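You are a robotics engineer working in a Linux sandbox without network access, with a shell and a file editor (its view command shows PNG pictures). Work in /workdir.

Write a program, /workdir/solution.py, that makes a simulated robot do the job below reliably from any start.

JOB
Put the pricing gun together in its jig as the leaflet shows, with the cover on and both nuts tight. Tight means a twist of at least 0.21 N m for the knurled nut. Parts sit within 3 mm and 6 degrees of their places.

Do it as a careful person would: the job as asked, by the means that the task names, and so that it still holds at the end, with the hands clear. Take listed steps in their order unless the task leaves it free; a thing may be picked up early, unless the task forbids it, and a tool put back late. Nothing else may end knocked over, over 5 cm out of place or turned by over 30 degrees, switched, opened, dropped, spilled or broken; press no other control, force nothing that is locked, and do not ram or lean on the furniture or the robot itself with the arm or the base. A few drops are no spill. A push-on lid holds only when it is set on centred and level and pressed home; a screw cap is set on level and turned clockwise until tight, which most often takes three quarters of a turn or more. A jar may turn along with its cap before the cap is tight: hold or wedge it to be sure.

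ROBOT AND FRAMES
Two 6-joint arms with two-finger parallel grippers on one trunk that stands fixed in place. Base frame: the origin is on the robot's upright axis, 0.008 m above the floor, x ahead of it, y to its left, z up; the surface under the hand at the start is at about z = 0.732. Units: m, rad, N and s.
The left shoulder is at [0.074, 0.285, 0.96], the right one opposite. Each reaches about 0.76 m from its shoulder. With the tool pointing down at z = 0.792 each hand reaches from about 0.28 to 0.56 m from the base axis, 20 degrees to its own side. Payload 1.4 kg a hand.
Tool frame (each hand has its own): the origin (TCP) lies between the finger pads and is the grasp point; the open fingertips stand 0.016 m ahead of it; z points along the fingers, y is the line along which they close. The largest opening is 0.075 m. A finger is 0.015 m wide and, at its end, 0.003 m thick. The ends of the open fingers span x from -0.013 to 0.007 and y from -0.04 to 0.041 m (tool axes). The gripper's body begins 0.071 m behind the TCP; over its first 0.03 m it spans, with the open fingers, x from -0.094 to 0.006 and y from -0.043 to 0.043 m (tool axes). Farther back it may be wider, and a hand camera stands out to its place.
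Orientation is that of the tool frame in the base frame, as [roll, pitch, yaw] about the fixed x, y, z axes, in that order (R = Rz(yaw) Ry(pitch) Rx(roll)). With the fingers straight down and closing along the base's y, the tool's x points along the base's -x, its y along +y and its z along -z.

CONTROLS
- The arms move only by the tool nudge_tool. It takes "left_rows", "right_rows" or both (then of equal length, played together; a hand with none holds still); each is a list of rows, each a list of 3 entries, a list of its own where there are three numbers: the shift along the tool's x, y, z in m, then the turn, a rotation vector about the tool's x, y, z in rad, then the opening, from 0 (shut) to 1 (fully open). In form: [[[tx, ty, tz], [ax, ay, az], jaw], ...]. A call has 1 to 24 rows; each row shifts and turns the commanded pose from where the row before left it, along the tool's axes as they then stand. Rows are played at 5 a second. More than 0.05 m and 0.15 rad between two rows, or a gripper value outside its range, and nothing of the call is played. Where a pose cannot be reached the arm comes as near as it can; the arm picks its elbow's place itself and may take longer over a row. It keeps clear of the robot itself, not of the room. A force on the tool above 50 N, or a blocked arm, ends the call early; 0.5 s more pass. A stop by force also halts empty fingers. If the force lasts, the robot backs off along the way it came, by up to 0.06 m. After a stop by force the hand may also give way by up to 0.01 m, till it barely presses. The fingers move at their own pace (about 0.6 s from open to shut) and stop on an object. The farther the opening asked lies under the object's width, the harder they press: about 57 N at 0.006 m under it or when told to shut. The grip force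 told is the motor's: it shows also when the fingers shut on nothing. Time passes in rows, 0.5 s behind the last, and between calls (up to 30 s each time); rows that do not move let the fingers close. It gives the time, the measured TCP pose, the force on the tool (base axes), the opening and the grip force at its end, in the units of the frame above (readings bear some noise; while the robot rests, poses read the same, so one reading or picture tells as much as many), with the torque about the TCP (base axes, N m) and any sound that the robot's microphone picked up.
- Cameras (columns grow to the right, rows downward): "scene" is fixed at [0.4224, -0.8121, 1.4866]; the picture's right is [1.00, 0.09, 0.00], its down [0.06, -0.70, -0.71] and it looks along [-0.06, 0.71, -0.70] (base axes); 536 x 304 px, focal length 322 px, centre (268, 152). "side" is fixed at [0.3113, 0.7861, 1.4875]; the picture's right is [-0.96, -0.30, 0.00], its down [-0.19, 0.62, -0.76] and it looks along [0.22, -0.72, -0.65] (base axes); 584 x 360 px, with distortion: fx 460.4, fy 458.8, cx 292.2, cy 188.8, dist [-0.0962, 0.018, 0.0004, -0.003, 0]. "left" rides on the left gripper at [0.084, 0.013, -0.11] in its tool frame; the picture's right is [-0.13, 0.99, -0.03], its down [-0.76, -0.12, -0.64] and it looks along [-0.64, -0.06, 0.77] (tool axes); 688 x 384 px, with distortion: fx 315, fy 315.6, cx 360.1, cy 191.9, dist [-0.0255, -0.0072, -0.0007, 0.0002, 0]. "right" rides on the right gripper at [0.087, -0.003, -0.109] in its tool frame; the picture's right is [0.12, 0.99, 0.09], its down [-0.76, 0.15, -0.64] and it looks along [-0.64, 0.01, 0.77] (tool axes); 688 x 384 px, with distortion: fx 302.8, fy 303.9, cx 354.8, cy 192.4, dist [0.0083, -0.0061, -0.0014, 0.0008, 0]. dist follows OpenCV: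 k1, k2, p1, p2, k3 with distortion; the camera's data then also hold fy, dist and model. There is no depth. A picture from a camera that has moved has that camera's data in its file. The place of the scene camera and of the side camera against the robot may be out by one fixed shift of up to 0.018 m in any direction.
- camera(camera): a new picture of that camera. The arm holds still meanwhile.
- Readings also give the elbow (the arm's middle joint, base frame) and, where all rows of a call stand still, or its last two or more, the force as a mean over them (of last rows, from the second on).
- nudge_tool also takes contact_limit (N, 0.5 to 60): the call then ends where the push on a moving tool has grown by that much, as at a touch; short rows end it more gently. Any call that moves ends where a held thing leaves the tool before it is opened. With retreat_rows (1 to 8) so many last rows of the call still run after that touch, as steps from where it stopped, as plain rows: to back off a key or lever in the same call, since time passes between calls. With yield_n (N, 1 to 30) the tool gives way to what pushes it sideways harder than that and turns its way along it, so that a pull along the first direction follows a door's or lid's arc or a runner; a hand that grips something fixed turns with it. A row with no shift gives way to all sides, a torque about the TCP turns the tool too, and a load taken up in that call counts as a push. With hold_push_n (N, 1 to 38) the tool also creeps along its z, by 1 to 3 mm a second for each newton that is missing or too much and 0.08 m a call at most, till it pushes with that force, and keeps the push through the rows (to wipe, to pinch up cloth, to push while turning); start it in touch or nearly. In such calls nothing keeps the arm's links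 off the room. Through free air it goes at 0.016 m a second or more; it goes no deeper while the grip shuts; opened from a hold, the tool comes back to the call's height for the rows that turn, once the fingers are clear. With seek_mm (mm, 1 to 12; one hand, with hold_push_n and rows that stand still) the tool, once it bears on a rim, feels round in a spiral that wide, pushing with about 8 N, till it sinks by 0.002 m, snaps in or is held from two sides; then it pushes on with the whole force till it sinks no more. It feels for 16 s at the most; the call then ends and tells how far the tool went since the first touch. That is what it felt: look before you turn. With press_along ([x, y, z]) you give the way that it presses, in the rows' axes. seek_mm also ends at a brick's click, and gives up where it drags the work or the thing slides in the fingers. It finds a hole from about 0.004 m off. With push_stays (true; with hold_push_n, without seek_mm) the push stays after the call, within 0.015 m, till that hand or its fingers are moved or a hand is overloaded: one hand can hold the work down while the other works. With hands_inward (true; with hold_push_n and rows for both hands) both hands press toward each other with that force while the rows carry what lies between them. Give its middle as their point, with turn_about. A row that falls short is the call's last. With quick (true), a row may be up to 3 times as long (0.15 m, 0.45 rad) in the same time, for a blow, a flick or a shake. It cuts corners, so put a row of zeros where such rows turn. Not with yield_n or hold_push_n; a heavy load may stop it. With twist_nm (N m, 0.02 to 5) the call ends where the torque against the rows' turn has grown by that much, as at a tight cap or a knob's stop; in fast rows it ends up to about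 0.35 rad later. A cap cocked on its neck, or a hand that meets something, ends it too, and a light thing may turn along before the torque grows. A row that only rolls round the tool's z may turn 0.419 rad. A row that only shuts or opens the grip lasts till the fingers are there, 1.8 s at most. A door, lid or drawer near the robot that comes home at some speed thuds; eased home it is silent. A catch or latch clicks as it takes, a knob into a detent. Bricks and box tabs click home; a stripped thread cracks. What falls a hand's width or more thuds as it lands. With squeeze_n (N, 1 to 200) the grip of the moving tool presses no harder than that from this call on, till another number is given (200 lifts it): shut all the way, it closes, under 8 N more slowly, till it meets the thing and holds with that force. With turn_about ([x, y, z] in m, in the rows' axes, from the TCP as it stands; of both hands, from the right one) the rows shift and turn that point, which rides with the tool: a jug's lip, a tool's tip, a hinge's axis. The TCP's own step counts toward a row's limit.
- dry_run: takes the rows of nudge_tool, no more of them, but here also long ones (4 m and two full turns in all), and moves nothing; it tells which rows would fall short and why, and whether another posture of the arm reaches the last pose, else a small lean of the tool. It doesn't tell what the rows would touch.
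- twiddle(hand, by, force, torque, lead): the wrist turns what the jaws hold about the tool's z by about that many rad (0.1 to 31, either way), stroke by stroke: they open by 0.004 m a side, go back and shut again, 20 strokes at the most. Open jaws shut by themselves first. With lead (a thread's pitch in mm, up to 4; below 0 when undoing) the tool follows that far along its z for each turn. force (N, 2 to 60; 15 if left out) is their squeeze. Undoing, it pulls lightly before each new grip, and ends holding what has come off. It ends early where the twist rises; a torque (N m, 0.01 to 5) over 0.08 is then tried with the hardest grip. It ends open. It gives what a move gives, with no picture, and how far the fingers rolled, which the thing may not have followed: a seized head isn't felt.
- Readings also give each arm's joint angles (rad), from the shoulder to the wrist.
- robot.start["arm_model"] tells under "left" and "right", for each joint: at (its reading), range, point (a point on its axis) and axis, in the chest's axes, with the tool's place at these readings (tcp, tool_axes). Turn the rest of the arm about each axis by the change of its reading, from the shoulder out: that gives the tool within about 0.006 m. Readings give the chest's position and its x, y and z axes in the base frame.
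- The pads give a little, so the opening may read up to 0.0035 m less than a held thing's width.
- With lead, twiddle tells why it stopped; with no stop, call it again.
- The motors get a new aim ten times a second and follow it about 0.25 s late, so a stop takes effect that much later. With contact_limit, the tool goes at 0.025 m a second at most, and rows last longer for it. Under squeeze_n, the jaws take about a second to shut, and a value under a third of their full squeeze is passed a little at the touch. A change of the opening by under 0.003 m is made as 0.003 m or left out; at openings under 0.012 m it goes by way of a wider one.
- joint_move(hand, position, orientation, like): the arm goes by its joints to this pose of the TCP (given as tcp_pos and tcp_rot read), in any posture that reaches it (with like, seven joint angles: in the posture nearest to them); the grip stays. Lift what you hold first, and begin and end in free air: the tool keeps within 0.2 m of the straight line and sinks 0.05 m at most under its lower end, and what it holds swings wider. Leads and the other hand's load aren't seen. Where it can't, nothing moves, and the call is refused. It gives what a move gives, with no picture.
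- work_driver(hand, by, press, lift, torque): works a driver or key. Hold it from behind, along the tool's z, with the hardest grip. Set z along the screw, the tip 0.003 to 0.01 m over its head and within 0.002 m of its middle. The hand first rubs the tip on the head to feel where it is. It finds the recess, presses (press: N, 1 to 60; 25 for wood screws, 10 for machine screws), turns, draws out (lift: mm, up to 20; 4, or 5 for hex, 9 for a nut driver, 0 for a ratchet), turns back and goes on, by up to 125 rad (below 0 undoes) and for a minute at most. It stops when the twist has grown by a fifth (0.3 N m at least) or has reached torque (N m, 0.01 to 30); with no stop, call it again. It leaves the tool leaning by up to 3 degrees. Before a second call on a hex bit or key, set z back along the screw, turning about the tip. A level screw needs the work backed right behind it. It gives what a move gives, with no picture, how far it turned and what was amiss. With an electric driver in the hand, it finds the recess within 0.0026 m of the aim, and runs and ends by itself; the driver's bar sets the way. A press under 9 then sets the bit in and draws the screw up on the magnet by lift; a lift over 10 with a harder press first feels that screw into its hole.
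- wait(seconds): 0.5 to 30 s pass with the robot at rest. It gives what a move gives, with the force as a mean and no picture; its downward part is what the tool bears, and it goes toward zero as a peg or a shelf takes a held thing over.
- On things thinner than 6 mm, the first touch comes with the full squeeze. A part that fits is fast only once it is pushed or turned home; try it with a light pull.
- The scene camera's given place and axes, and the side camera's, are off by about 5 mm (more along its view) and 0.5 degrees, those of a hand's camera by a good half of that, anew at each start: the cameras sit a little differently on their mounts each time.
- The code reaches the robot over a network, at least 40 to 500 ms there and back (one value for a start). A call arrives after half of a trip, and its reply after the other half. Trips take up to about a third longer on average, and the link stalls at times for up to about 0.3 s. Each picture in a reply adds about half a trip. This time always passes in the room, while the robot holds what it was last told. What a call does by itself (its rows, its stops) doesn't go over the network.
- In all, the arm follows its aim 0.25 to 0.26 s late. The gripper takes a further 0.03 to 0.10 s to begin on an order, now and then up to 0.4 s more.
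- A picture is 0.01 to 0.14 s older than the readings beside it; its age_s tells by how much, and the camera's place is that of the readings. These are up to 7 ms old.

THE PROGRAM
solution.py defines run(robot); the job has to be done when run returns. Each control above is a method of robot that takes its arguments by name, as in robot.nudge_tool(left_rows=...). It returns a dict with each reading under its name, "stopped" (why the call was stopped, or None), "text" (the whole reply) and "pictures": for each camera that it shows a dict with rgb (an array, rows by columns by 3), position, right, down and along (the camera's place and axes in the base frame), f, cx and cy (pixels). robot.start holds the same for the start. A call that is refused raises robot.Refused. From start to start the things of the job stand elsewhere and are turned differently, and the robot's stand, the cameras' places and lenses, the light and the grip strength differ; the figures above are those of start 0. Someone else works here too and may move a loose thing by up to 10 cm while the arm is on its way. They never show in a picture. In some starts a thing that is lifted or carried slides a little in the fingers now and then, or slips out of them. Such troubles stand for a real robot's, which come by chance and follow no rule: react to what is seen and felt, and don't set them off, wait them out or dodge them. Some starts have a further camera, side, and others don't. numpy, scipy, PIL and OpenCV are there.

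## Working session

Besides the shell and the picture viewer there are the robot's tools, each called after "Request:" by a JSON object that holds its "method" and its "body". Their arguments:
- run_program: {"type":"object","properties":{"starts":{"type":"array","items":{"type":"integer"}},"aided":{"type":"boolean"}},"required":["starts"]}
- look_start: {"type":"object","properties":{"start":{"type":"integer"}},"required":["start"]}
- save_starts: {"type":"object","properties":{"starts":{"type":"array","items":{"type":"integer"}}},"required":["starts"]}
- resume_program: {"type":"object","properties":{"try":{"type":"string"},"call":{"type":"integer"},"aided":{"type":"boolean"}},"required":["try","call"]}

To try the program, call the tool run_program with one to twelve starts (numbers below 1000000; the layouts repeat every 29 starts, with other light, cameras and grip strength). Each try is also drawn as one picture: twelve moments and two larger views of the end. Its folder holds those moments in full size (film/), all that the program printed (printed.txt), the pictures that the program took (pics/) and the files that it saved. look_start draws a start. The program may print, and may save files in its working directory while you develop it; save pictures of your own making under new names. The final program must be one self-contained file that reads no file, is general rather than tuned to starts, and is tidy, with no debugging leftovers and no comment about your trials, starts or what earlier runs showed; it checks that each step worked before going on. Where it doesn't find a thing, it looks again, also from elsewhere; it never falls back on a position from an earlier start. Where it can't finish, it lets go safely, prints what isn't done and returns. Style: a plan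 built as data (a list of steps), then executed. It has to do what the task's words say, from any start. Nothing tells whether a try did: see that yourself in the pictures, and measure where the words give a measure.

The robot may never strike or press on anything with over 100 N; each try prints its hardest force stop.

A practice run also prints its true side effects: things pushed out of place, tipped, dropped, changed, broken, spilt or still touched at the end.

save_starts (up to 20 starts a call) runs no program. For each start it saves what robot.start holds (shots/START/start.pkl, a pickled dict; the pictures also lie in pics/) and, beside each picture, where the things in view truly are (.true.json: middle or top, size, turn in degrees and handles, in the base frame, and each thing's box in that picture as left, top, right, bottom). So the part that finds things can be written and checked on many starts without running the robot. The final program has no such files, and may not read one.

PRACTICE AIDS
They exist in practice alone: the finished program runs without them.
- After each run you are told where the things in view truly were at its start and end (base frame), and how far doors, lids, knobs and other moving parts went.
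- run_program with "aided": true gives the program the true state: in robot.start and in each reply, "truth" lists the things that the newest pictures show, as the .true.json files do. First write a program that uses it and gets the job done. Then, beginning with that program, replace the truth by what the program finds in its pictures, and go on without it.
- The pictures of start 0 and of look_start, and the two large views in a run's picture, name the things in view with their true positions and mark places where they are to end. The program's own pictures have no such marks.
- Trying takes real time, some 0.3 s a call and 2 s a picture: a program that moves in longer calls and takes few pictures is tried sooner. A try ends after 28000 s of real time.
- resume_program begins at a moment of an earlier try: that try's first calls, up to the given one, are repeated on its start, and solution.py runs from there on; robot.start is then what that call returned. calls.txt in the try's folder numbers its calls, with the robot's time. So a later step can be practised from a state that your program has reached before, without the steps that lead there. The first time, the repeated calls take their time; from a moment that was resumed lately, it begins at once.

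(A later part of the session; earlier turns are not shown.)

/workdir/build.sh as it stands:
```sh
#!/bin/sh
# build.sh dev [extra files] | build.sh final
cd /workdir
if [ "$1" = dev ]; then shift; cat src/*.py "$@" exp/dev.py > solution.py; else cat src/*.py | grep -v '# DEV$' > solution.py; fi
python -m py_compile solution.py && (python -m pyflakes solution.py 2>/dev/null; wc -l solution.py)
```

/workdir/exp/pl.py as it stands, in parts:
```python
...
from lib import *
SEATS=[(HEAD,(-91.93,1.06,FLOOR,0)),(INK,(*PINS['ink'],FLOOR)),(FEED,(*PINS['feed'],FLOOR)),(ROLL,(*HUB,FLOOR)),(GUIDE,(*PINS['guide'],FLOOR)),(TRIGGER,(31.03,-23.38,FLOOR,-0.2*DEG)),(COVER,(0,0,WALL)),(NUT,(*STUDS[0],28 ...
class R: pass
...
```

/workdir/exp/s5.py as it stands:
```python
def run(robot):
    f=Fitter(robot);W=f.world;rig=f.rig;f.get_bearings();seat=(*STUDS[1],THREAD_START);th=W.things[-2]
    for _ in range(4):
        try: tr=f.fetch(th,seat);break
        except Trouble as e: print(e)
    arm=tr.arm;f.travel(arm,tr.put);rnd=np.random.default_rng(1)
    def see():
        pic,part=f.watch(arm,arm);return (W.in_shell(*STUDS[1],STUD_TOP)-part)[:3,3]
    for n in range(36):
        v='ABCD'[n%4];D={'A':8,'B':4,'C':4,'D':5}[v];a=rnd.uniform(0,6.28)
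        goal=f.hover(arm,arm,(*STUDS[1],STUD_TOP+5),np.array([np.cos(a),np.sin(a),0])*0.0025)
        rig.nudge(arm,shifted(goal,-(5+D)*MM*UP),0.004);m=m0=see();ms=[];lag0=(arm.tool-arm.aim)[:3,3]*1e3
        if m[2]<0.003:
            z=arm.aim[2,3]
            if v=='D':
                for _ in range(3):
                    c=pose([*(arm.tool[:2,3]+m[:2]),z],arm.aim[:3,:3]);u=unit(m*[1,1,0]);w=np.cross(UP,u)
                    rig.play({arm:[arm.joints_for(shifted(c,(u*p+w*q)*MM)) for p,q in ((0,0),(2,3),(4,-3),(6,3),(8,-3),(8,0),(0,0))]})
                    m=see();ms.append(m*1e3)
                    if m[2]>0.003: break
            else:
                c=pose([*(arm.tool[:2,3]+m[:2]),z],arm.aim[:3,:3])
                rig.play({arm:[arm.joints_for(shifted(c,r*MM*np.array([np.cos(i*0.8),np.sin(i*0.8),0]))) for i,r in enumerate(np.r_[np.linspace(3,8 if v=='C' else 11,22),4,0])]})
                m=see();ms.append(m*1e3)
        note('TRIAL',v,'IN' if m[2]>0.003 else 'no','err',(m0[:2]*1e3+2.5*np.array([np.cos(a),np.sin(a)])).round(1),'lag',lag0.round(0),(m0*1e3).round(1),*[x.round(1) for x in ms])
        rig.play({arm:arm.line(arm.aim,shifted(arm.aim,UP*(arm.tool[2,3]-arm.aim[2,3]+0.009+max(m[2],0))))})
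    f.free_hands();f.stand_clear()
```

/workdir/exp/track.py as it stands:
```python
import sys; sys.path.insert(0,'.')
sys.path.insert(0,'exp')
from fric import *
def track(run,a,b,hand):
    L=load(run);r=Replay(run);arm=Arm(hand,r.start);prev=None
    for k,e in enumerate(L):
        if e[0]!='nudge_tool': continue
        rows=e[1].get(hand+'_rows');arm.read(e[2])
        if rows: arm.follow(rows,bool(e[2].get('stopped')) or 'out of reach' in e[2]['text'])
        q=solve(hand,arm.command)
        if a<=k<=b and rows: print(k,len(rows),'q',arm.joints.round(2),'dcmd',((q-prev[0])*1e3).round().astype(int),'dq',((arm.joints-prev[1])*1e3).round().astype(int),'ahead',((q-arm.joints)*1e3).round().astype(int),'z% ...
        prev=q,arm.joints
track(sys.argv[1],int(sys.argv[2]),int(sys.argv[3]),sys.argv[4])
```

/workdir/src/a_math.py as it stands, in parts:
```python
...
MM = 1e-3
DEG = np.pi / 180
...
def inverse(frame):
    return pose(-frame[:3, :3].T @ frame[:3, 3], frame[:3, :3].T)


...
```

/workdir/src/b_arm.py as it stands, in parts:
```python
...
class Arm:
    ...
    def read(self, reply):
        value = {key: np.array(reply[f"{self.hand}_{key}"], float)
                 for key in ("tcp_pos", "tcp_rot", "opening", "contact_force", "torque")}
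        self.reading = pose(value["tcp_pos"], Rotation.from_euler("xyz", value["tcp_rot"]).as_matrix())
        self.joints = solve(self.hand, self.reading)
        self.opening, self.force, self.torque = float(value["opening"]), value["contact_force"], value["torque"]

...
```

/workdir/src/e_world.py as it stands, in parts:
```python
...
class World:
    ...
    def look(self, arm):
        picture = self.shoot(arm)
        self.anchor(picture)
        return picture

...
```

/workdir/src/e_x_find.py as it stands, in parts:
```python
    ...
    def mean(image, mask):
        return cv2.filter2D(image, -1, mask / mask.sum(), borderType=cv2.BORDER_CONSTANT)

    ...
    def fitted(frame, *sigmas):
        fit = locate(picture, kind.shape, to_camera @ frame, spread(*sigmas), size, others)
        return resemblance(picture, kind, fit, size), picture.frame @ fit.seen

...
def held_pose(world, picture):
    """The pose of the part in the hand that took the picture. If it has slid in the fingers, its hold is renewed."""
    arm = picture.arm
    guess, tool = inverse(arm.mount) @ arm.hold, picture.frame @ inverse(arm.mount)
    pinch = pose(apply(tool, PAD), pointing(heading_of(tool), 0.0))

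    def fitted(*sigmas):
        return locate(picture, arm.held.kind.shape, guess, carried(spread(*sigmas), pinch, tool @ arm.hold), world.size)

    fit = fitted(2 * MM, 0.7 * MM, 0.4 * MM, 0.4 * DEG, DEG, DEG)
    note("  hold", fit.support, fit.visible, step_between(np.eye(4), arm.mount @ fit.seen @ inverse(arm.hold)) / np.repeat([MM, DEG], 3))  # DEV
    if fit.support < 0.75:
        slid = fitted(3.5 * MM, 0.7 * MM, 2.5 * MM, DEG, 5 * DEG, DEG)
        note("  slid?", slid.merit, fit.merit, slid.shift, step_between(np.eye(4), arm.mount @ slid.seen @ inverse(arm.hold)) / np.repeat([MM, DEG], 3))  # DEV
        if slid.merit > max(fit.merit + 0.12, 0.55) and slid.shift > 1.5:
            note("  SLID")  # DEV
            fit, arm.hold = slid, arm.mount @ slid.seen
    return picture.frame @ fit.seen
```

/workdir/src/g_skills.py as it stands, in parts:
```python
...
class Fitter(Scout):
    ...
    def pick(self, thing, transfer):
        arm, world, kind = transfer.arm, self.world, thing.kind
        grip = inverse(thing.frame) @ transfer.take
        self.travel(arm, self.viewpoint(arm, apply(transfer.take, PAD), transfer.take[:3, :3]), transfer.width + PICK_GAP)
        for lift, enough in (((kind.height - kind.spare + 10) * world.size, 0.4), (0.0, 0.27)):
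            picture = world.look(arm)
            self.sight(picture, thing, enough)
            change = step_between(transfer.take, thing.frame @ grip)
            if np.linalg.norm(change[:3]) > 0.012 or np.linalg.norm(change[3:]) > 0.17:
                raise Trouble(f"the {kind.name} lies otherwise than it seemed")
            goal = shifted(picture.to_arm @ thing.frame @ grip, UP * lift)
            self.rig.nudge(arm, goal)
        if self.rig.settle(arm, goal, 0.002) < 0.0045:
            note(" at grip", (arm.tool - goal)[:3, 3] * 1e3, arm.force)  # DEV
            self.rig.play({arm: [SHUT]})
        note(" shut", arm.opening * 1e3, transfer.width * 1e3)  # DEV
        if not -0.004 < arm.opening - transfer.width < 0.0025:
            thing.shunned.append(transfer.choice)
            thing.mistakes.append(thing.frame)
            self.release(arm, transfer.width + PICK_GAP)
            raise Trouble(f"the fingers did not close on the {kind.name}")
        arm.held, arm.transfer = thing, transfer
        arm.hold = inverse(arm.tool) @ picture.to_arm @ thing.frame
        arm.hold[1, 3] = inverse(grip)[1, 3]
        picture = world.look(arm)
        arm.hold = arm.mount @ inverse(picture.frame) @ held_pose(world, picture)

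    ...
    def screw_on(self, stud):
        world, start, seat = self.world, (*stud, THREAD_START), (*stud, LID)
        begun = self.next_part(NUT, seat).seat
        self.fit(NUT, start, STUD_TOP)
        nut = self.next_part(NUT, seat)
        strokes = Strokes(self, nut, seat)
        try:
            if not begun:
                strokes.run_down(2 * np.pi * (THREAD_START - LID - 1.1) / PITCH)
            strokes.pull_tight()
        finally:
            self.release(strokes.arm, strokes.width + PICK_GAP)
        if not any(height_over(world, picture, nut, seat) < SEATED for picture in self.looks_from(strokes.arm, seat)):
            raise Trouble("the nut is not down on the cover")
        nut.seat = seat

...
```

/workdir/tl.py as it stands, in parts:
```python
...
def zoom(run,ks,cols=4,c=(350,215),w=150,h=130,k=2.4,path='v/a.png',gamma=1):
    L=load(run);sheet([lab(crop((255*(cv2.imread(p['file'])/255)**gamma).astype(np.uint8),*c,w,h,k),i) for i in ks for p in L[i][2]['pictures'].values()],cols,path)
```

Request:
{"method": "run_program", "body": {"starts": [60,33], "aided": true}}

```text
start 60: the program ran to its end; ended at 404 s after 424 calls; force stops 0; side effects: pg shell was pushed out of place; pg shell is out of what held it; picture: runs/016_start60/film.png
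truly, at the start (base frame, m): price label roll middle [0.542, -0.17, 0.752], turned -172.0 degrees; guide roller middle [0.683, -0.111, 0.743], turned 166.0 degrees; feed wheel middle [0.402, -0.123, 0.752], turned 19.0 degrees; ink roller middle [0.377, -0.01, 0.752], turned 96.0 degrees; print head middle [0.496, 0.428, 0.752], turned -69.0 degrees; trigger lever middle [0.533, 0.335, 0.752], turned -174.0 degrees; pricing gun cover middle [0.378, 0.267, 0.75], turned 72.0 degrees; knurled nut middle [0.461, -0.253, 0.74], turned 53.0 degrees; knurled nut middle [0.687, 0.029, 0.74], turned 75.0 degrees; pricing gun parts board middle [0.468, 0.125, 0.741], turned -83.0 degrees; pricing gun shell middle [0.527, 0.13, 0.76], turned -83.0 degrees; pen pot middle [0.606, -0.344, 0.782], turned -94.0 degrees
truly, at the end (base frame, m): price label roll middle [0.542, -0.17, 0.752], turned -172.0 degrees; guide roller middle [0.683, -0.111, 0.743], turned 166.0 degrees; feed wheel middle [0.402, -0.123, 0.752], turned 19.0 degrees; ink roller middle [0.377, -0.01, 0.752], turned 96.0 degrees; print head middle [0.496, 0.428, 0.752], turned -69.0 degrees; trigger lever middle [0.533, 0.335, 0.752], turned -174.0 degrees; pricing gun cover middle [0.378, 0.267, 0.75], turned 72.0 degrees; knurled nut middle [0.393, -0.061, 0.784], turned 63.0 degrees; knurled nut middle [0.687, 0.029, 0.74], turned 75.0 degrees; spray bottle middle [0.312, 0.647, 0.868], turned -48.0 degrees; pricing gun shell middle [0.387, 0.037, 0.77], turned -102.0 degrees; pricing gun parts board middle [0.468, 0.125, 0.741], turned -83.0 degrees; pen pot middle [0.606, -0.344, 0.782], turned -94.0 degrees

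start 33: the program ran to its end; ended at 335 s after 417 calls; force stops 0; side effects: pg shell was pushed out of place; pg shell is out of what held it; picture: runs/016_start33/film.png
truly, at the start (base frame, m): price label roll middle [0.364, -0.245, 0.756], turned -60.0 degrees; guide roller middle [0.614, -0.326, 0.748], turned 74.0 degrees; feed wheel middle [0.633, -0.134, 0.748], turned 102.0 degrees; ink roller middle [0.5, -0.337, 0.748], turned -67.0 degrees; print head middle [0.507, 0.257, 0.756], turned -79.0 degrees; trigger lever middle [0.523, 0.339, 0.756], turned 163.0 degrees; pricing gun cover middle [0.34, 0.172, 0.755], turned -97.0 degrees; knurled nut middle [0.422, -0.104, 0.752], turned 83.0 degrees; knurled nut middle [0.656, -0.068, 0.744], turned -57.0 degrees; pricing gun parts board middle [0.437, 0.058, 0.746], turned -84.0 degrees; pricing gun shell middle [0.497, 0.063, 0.765], turned -84.0 degrees; spray bottle middle [0.272, 0.58, 0.872], turned 176.0 degrees
truly, at the end (base frame, m): price label roll middle [0.364, -0.245, 0.756], turned -60.0 degrees; guide roller middle [0.614, -0.326, 0.748], turned 74.0 degrees; feed wheel middle [0.633, -0.134, 0.748], turned 102.0 degrees; ink roller middle [0.5, -0.337, 0.748], turned -67.0 degrees; print head middle [0.507, 0.257, 0.756], turned -79.0 degrees; trigger lever middle [0.523, 0.339, 0.756], turned 163.0 degrees; pricing gun cover middle [0.34, 0.172, 0.755], turned -97.0 degrees; knurled nut middle [0.422, -0.104, 0.752], turned 83.0 degrees; knurled nut middle [0.416, 0.012, 0.805], turned -44.0 degrees; spray bottle middle [0.272, 0.58, 0.872], turned 176.0 degrees; pricing gun shell middle [0.355, 0.089, 0.783], turned -67.0 degrees; pricing gun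 parts board middle [0.437, 0.058, 0.746], turned -84.0 degrees
```

```bash
cd /workdir && for s in 60 33; do grep -E "TRIAL|!!" runs/016_start$s/dbg.txt | cut -c1-140 | head -9; echo; done
```

```text
57 TRIAL A IN err [-4.5  0.4] lag [ 4. -2.  7.] [-2.   0.6  5.5]
67 TRIAL B IN err [-1.1  0.9] lag [-1. -1. -2.] [-3.5  1.7  6.2]
77 TRIAL C IN err [-2.   3.7] lag [ 0. -1. -1.] [-3.5  1.7  6.4]
87 TRIAL D IN err [-2.4  1.3] lag [-0.  0. -3.] [-4.8  2.1  6.9]
97 TRIAL A IN err [-4.9  4.1] lag [ 2. -2.  4.] [-3.9  1.8  6.4]
107 TRIAL B IN err [-6.3  3. ] lag [1. 0. 4.] [-4.   1.9  6.4]
117 TRIAL C IN err [-3.3 -0.1] lag [2. 1. 4.] [-4.5  2.1  7. ]
127 TRIAL D IN err [-7.7  3.8] lag [ 1. -2.  4.] [-5.6  2.4  7.3]
137 TRIAL A IN err [-7.1  1.4] lag [ 3. -1.  5.] [-4.7  2.1  7.2]

57 TRIAL A IN err [-2.5 -1.4] lag [3. 1. 9.] [ 0.  -1.2  2.4] [-1.4 -1.2  5.4]
67 TRIAL B IN err [ 0.4 -2.2] lag [-4. -2. -5.] [-2.  -1.5  5.6]
77 TRIAL C IN err [-0.5  0.6] lag [-2. -3. -4.] [-2.  -1.4  5.6]
87 TRIAL D IN err [ 0.7 -2.2] lag [ 2. -1.  5.] [-1.7 -1.4  5.6]
97 TRIAL A IN err [-3.1  0.9] lag [ 1. -2. -3.] [-2.2 -1.4  5.6]
107 TRIAL B IN err [-4.8 -0.3] lag [-1. -2. -3.] [-2.6 -1.5  5.9]
117 TRIAL C IN err [-1.2 -3.7] lag [-2. -1. -1.] [-2.4 -1.5  5.7]
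129 TRIAL D IN err [15.1  3. ] lag [-0. -1. -2.] [ 17.2   1.7 -29.7] [-2.6 -1.3  5.8]
139 TRIAL A IN err [-5.3 -2.5] lag [1. 2. 5.] [-2.9 -1.7  6.6]
```

```bash
cd /workdir && export OMP_NUM_THREADS=1 && python - <<'EOF'
p='src/e_x_find.py';s=open(p).read()
s=s.replace("fit = fitted(2 * MM, 0.7 * MM, 0.4 * MM, 0.4 * DEG, DEG, DEG)","fit = fitted(2 * MM, 0.7 * MM, 0.8 * MM, 0.4 * DEG, DEG, DEG)")
open(p,'w').write(s)
p='src/g_skills.py';s=open(p).read()
s=s.replace('''        picture = world.look(arm)
        arm.hold = arm.mount @ inverse(picture.frame) @ held_pose(world, picture)
''','''        picture = world.look(arm)
        tool = picture.frame @ inverse(arm.mount)
        standing = tool @ arm.hold
        standing[2, 3] = thing_height
        arm.hold = inverse(tool) @ standing
        arm.hold = inverse(tool) @ held_pose(world, picture)
''').replace("        arm.held, arm.transfer = thing, transfer\n","        arm.held, arm.transfer, transfer.origin = thing, transfer, thing.frame\n").replace("thing_height","transfer.origin[2, 3]")
open(p,'w').write(s)
p='exp/s5.py';s=open(p).read()
s=s.replace("STUDS[1]","PINS['guide']").replace("THREAD_START","FLOOR").replace("STUD_TOP","PIN_TOP").replace("things[-2]","things[-3]")
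open(p,'w').write(s)
EOF
./build.sh dev exp/s5.py
```

```text
1807 solution.py
```

Request:
{"method": "run_program", "body": {"starts": [36,48], "aided": true}}

```text
start 36: the program ran to its end; ended at 413 s after 325 calls; force stops 0; side effects: none; picture: runs/017_start36/film.png
truly, at the start (base frame, m): price label roll middle [0.494, -0.202, 0.754], turned -154.0 degrees; guide roller middle [0.625, -0.296, 0.754], turned 52.0 degrees; feed wheel middle [0.62, -0.24, 0.754], turned 43.0 degrees; ink roller middle [0.529, -0.275, 0.754], turned 18.0 degrees; print head middle [0.533, 0.309, 0.754], turned -95.0 degrees; trigger lever middle [0.441, 0.222, 0.754], turned -56.0 degrees; pricing gun cover middle [0.346, 0.145, 0.753], turned -98.0 degrees; knurled nut middle [0.414, -0.172, 0.75], turned -93.0 degrees; knurled nut middle [0.362, -0.286, 0.75], turned 87.0 degrees; pricing gun parts board middle [0.443, -0.006, 0.743], turned -85.0 degrees; pricing gun shell middle [0.504, -0.002, 0.763], turned -85.0 degrees; spray bottle middle [0.37, -0.549, 0.87], turned -47.0 degrees; pen pot middle [0.716, -0.029, 0.784], turned -47.0 degrees
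truly, at the end (base frame, m): price label roll middle [0.493, -0.202, 0.754], turned -154.0 degrees; guide roller middle [0.616, -0.295, 0.754], turned 57.0 degrees; feed wheel middle [0.62, -0.24, 0.754], turned 43.0 degrees; ink roller middle [0.529, -0.275, 0.754], turned 18.0 degrees; print head middle [0.533, 0.309, 0.754], turned -95.0 degrees; trigger lever middle [0.441, 0.222, 0.754], turned -56.0 degrees; pricing gun cover middle [0.346, 0.144, 0.753], turned -98.0 degrees; knurled nut middle [0.414, -0.172, 0.75], turned -93.0 degrees; knurled nut middle [0.362, -0.286, 0.75], turned 87.0 degrees; spray bottle middle [0.37, -0.549, 0.87], turned -47.0 degrees; pricing gun parts board middle [0.443, -0.006, 0.743], turned -85.0 degrees; pricing gun shell middle [0.504, -0.003, 0.763], turned -85.0 degrees

start 48: the program ran to its end; ended at 439 s after 311 calls; force stops 0; side effects: none; picture: runs/017_start48/film.png
truly, at the start (base frame, m): price label roll middle [0.597, -0.137, 0.751], turned -43.0 degrees; guide roller middle [0.508, -0.133, 0.751], turned 92.0 degrees; feed wheel middle [0.449, -0.133, 0.751], turned 164.0 degrees; ink roller middle [0.343, -0.041, 0.751], turned -120.0 degrees; print head middle [0.568, 0.306, 0.751], turned 168.0 degrees; trigger lever middle [0.622, 0.384, 0.751], turned 25.0 degrees; pricing gun cover middle [0.366, 0.339, 0.75], turned -155.0 degrees; knurled nut middle [0.429, -0.086, 0.747], turned 79.0 degrees; knurled nut middle [0.411, -0.022, 0.747], turned -34.0 degrees; pen pot middle [0.513, -0.407, 0.781], turned -175.0 degrees
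truly, at the end (base frame, m): price label roll middle [0.597, -0.137, 0.751], turned -43.0 degrees; guide roller middle [0.369, -0.084, 0.751], turned 105.0 degrees; feed wheel middle [0.449, -0.133, 0.751], turned 164.0 degrees; ink roller middle [0.342, -0.041, 0.751], turned -120.0 degrees; print head middle [0.568, 0.306, 0.751], turned 168.0 degrees; trigger lever middle [0.622, 0.384, 0.751], turned 25.0 degrees; pricing gun cover middle [0.366, 0.339, 0.75], turned -155.0 degrees; knurled nut middle [0.429, -0.086, 0.747], turned 79.0 degrees; knurled nut middle [0.411, -0.022, 0.747], turned -34.0 degrees; pen pot middle [0.513, -0.407, 0.781], turned -175.0 degrees; pricing gun parts board middle [0.464, 0.086, 0.741], turned -94.0 degrees; pricing gun shell middle [0.525, 0.081, 0.76], turned -94.0 degrees
```

```bash
cd /workdir && python - <<'EOF'
import re,numpy as np
for s in (36,48):
    R={};E=[];I=[]
    for l in open(f'runs/017_start{s}/dbg.txt'):
        if 'TRIAL' in l:
            w=l.split();v=[np.array(x.split(),float) for x in re.findall(r'\[([^\]]*)\]',l)];E.append(v[0])
            R.setdefault(w[2],[]).append('>'.join('%.1f/%.0f'%(np.hypot(*m[:2]),m[2]) for m in v[2:]))
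            if v[-1][2]>4: I.append(v[-1][:2])
    for k in R: print(s,k,'  '.join(R[k]))
    print('err',np.mean(E,0).round(1),np.std(E,0).round(1),'in',np.mean(I,0).round(1),np.std(I,0).round(1))
EOF
grep -c SLID runs/017*/dbg.txt; grep TRIAL runs/017_start36/dbg.txt | head -8 | cut -c1-130
```

```text
36 A 1.0/3>1.1/6  1.1/7  1.9/2>1.3/4  4.2/-2>8.1/5  3.9/4  2.3/3>2.4/3  4.0/3>5.2/-1  5.4/1>2.8/1  2.0/3
36 B 4.2/0>8.7/6  1.6/2>9.2/5  6.4/0>9.9/8  3.0/-1>4.9/10  3.4/1>2.9/-0  2.4/-2>4.3/-0  1.9/-0>5.8/-4  4.2/0>3.4/1  1.3/-1>3.2/-4
36 C 4.3/-1>3.8/-1  2.5/-2>5.8/-2  3.1/0>6.1/-0  2.7/2>3.5/2  4.0/2>3.1/1  1.8/0>4.8/-11  0.7/-2>4.5/-13  1.6/-1>3.3/-2  1.6/-1>4.4/-2
36 D 1.9/1>0.8/3>1.3/4  1.4/2>4.6/-8>3.1/-11>4.4/-10  2.5/3  2.6/0>2.2/3  4.3/-0>2.3/1>3.2/3>3.0/2  5.5/-3>3.6/-1>4.1/-1>3.9/-1  3.6/2>2.4/2>5.0/2>4.0/2  3.0/1>3.1/2>2.3/2>2.9/2  4.8/-1>2.3/1>3.5/0>2.3/-0
err [-1.6 -1.2] [1.1 1.1] in [2.4 1.4] [3.9 4.6]
48 A 2.2/2>1.8/10  1.3/1>1.4/8  1.3/3  2.4/2>2.1/6  4.7/2>3.8/2  2.8/3  5.1/2>1.7/8  3.0/3>2.5/4  1.4/2>5.2/-1
48 B 1.4/6  2.3/2>3.6/-3  3.4/2>4.3/2  3.7/1>6.6/2  1.4/0>3.7/-4  1.9/-0>1.6/1  1.7/1>5.0/2  5.2/-1>3.0/1  5.1/-2>4.4/-2
48 C 1.8/3  3.4/2>2.3/4  2.6/1>5.3/2  2.5/-1>4.7/2  3.3/-1>4.0/-0  0.4/-1>4.4/-4  1.0/1>4.5/-5  0.2/-3>5.7/-5  0.7/0>5.8/-5
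48 D 4.6/2>2.1/2>2.6/3>2.1/2  0.8/1>1.8/7  2.9/2>4.9/2>6.1/-5>5.2/-4  0.8/1>1.5/2>4.7/-7>2.9/-6  2.5/1>4.1/2>2.8/2>3.8/2  4.6/0>4.0/2>3.9/1>5.1/0  2.2/-0>2.9/2>3.9/-1>3.5/0  4.3/2>2.5/5  4.1/2>2.2/4
err [-1.8  0.3] [1. 1.] in [-1.6  1. ] [0.4 0.3]
runs/017_start36/dbg.txt:2
runs/017_start48/dbg.txt:0
41 TRIAL A IN err [-3.  -1.1] lag [ 3. -1.  6.] [-0.5 -0.9  2.8] [ 0.1 -1.1  5.6]
49 TRIAL B IN err [-1.8 -1.8] lag [0. 3. 5.] [-4.1 -1.   0.3] [4.4 7.5 6.5]
57 TRIAL C no err [-0.2 -1.9] lag [0. 1. 5.] [-1.8 -3.9 -0.6] [-2.8 -2.6 -0.6]
65 TRIAL D IN err [ 0.4 -0.7] lag [-0.  2.  7.] [-1.9  0.1  1.3] [ 0.4 -0.7  2.6] [-1.3  0.   3.8]
69 TRIAL A IN err [-0.1  1.5] lag [ 1. -1. -0.] [ 0.8 -0.8  6.9]
75 TRIAL B IN err [-1.6 -0.2] lag [3. 0. 4.] [ 0.7 -1.4  2.1] [8.3 3.9 5. ]
83 TRIAL C no err [-1.2 -1.7] lag [0. 3. 8.] [-2.4  0.5 -2.2] [-4.5 -3.7 -1.7]
93 TRIAL D no err [-2.9  0.2] lag [ 2. -1. -0.] [-0.8 -1.1  2.3] [-3.7 -2.7 -7.9] [ -2.5  -1.8 -11. ] [-3.1 -3.1 -9.5]
```

```bash
cd /workdir && export OMP_NUM_THREADS=1 && python exp/track.py 017_start36 84 100 right; awk '$1>=85 && $1<=97' runs/017_start36/dbg.txt | cut -c1-120; python -c "
from tl import *
zoom('017_start36',[45,47,49,85,87,89,91,93],c=(350,150),w=150,h=130,k=2.3,gamma=.7)"
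```

```text
84 1 q [ 0.68  1.09 -0.65  0.56  0.03  0.11] dcmd [  0 -21 -27  49   0   0] dq [  0  -3 -23  48   1   0] ahead [ -3 -14   1  -3  -3   0] z-7.8
86 4 q [ 0.69  1.06 -0.56  0.47  0.03  0.12] dcmd [  8 -23  95 -91   0   7] dq [  4 -27  93 -91   0   5] ahead [ 1 -9  4 -4 -4  2] z-4.5
88 7 q [ 0.68  1.04 -0.55  0.46  0.03  0.11] dcmd [-4 -1  2 -1 -2 -3] dq [ -5 -20  11 -11  -5  -3] ahead [ 1  9 -5  6 -1  2] z4.1
90 7 q [ 0.68  1.03 -0.54  0.46  0.03  0.12] dcmd [-2 -5  8 -3 -1 -2] dq [  0 -10  10  -1   2   1] ahead [-1 15 -7  3 -5 -2] z6.4
92 7 q [ 0.68  1.04 -0.55  0.46  0.03  0.12] dcmd [-1  2 -4  2 -1 -1] dq [ 1  5 -6  1  0  0] ahead [-2 12 -5  4 -6 -3] z5.6
94 1 q [ 0.68  1.03 -0.57  0.52  0.03  0.12] dcmd [  0 -24 -29  53   0   0] dq [  0  -7 -27  55   0   1] ahead [-2 -5 -7  3 -6 -4] z-4.9
96 2 q [ 0.68  1.04 -0.56  0.5   0.03  0.11] dcmd [  5  23  19 -31  11   1] dq [  2   6   9 -22   3  -2] ahead [ 0 12  4 -6  2  0] z7.5
98 1 q [ 0.69  1.04 -0.54  0.48  0.03  0.12] dcmd [  3  -6  24 -19  -2   6] dq [  2   1  27 -16   1   4] ahead [ 1  5  1 -9  0  1] z2.3
100 3 q [ 0.69  1.07 -0.56  0.47  0.03  0.12] dcmd [  1  31 -15 -17   0   2] dq [  1  28 -21 -13   0   0] ahead [  1   8   7 -13  -1   2] z5.9
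85   hold 0.76 0.54 [-0.76  0.15  1.27  0.04 -0.09 -0.05]
85  hover [-3.49 -0.09 -0.21] [-0.21 -1.05  0.11] True
87   hold 0.7 0.53 [-1.07 -0.22  1.57  0.01  0.05  0.02]
87   slid? 0.75 0.69 2.11 [-5.14  0.26  6.4   0.61  4.57 -0.36]
89   hold 0.76 0.53 [-1.01  0.16  1.45 -0.04  0.26  0.  ]
91   hold 0.71 0.54 [-0.67  0.01  0.9  -0.01  0.11  0.01]
91   slid? 0.72 0.7 0.25 [-1.03  0.02  1.38 -0.08  0.32  0.05]
93   hold 0.84 0.54 [-1.21  0.23  1.7   0.03  0.39 -0.03]
93 TRIAL D no err [-2.9  0.2] lag [ 2. -1. -0.] [-0.8 -1.1  2.3] [-3.7 -2.7 -7.9] [ -2.5  -1.8 -11. ] [-3.1 -3.1 -9.5]
95   hold 0.74 0.53 [-0.4   0.02  0.49  0.   -0.11 -0.  ]
95   slid? 0.76 0.74 1.49 [-2.21 -0.06 -0.27  0.24  6.88 -0.1 ]
95  hover [ -1.07  -0.15 -11.78] [ 0.12  0.33 -0.07] True
97   hold 0.69 0.54 [-0.91  0.03  1.15 -0.    0.3  -0.  ]
97   slid? 0.8 0.68 0.39 [-1.65  0.2   2.14  0.16  0.87 -0.1 ]
97  hover [-3.42 -1.03 -8.1 ] [-0.06  0.45  0.04] True
```

View /workdir/v/a.png

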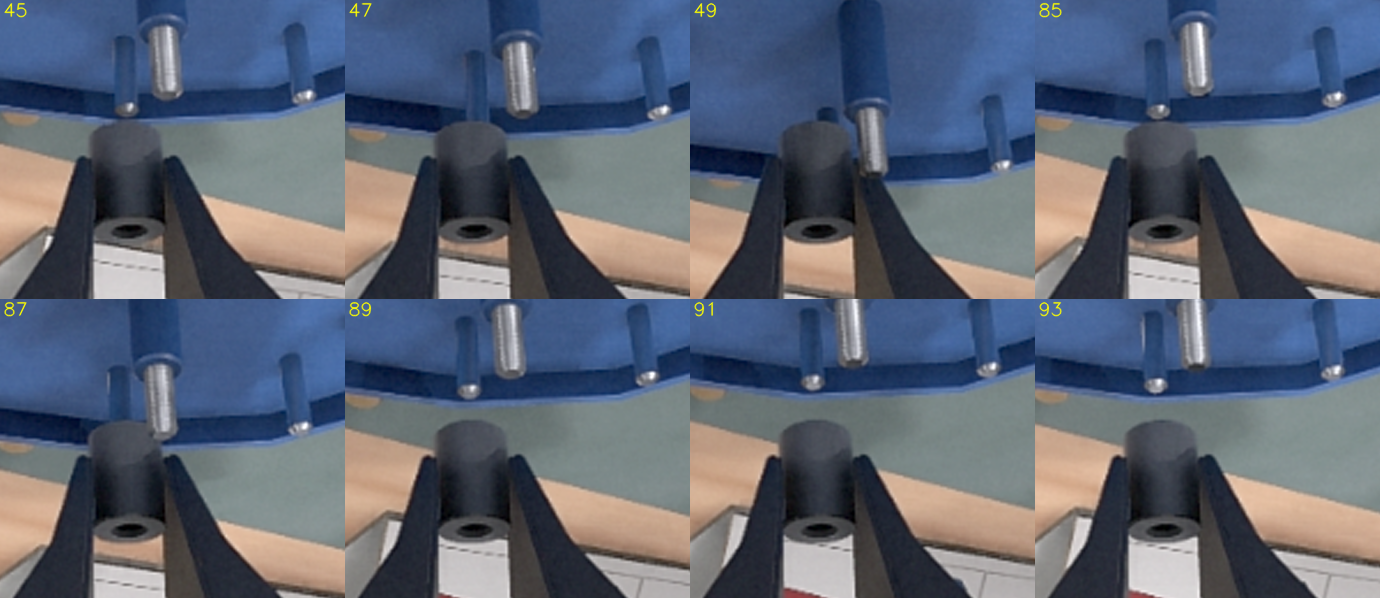

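```bash
cd /workdir && wc -l src/*.py && cat build.sh && ls exp runs 2>/dev/null | head -80
```

```text
   84 src/a_math.py
  217 src/b_arm.py
  352 src/c_vision.py
   84 src/d_parts.py
  232 src/e_world.py
  179 src/e_x_find.py
  118 src/f_plan.py
  432 src/g_skills.py
   46 src/h_main.py
 1744 total
#!/bin/sh
# build.sh dev [extra files] | build.sh final
cd /workdir
if [ "$1" = dev ]; then shift; cat src/*.py "$@" exp/dev.py > solution.py; else cat src/*.py | grep -v '# DEV$' > solution.py; fi
python -m py_compile solution.py && (python -m pyflakes solution.py 2>/dev/null; wc -l solution.py)
exp:
ba.py
ba_fing.py
ba_nut.py
ba_parts.py
ba_shell.py
ba_shell2.py
base.py
clut.py
col.py
det.py
dev.py
fric.py
fs.py
g_old.py
jl.py
jl2.py
jl3.py
kfit.py
kin.py
kin0.py
orth.py
ortho.py
p1.py
p2.py
phys_base.py
pl.py
s1.py
s2.py
s3.py
s4.py
s5.py
track.py

runs:
002_start1
004_start0
005_start0
006_start4
007_start0
008_start0
009_start0
010_start0
010_start4
011_start11
011_start12
011_start14
011_start16
011_start2
011_start21
011_start23
011_start26
011_start27
011_start6
012_start1
012_start10
012_start5
013_start1
013_start10
013_start5
013_start9
014_start1
014_start9
015_start32
015_start60
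016_start33
016_start60
017_start36
017_start48
```

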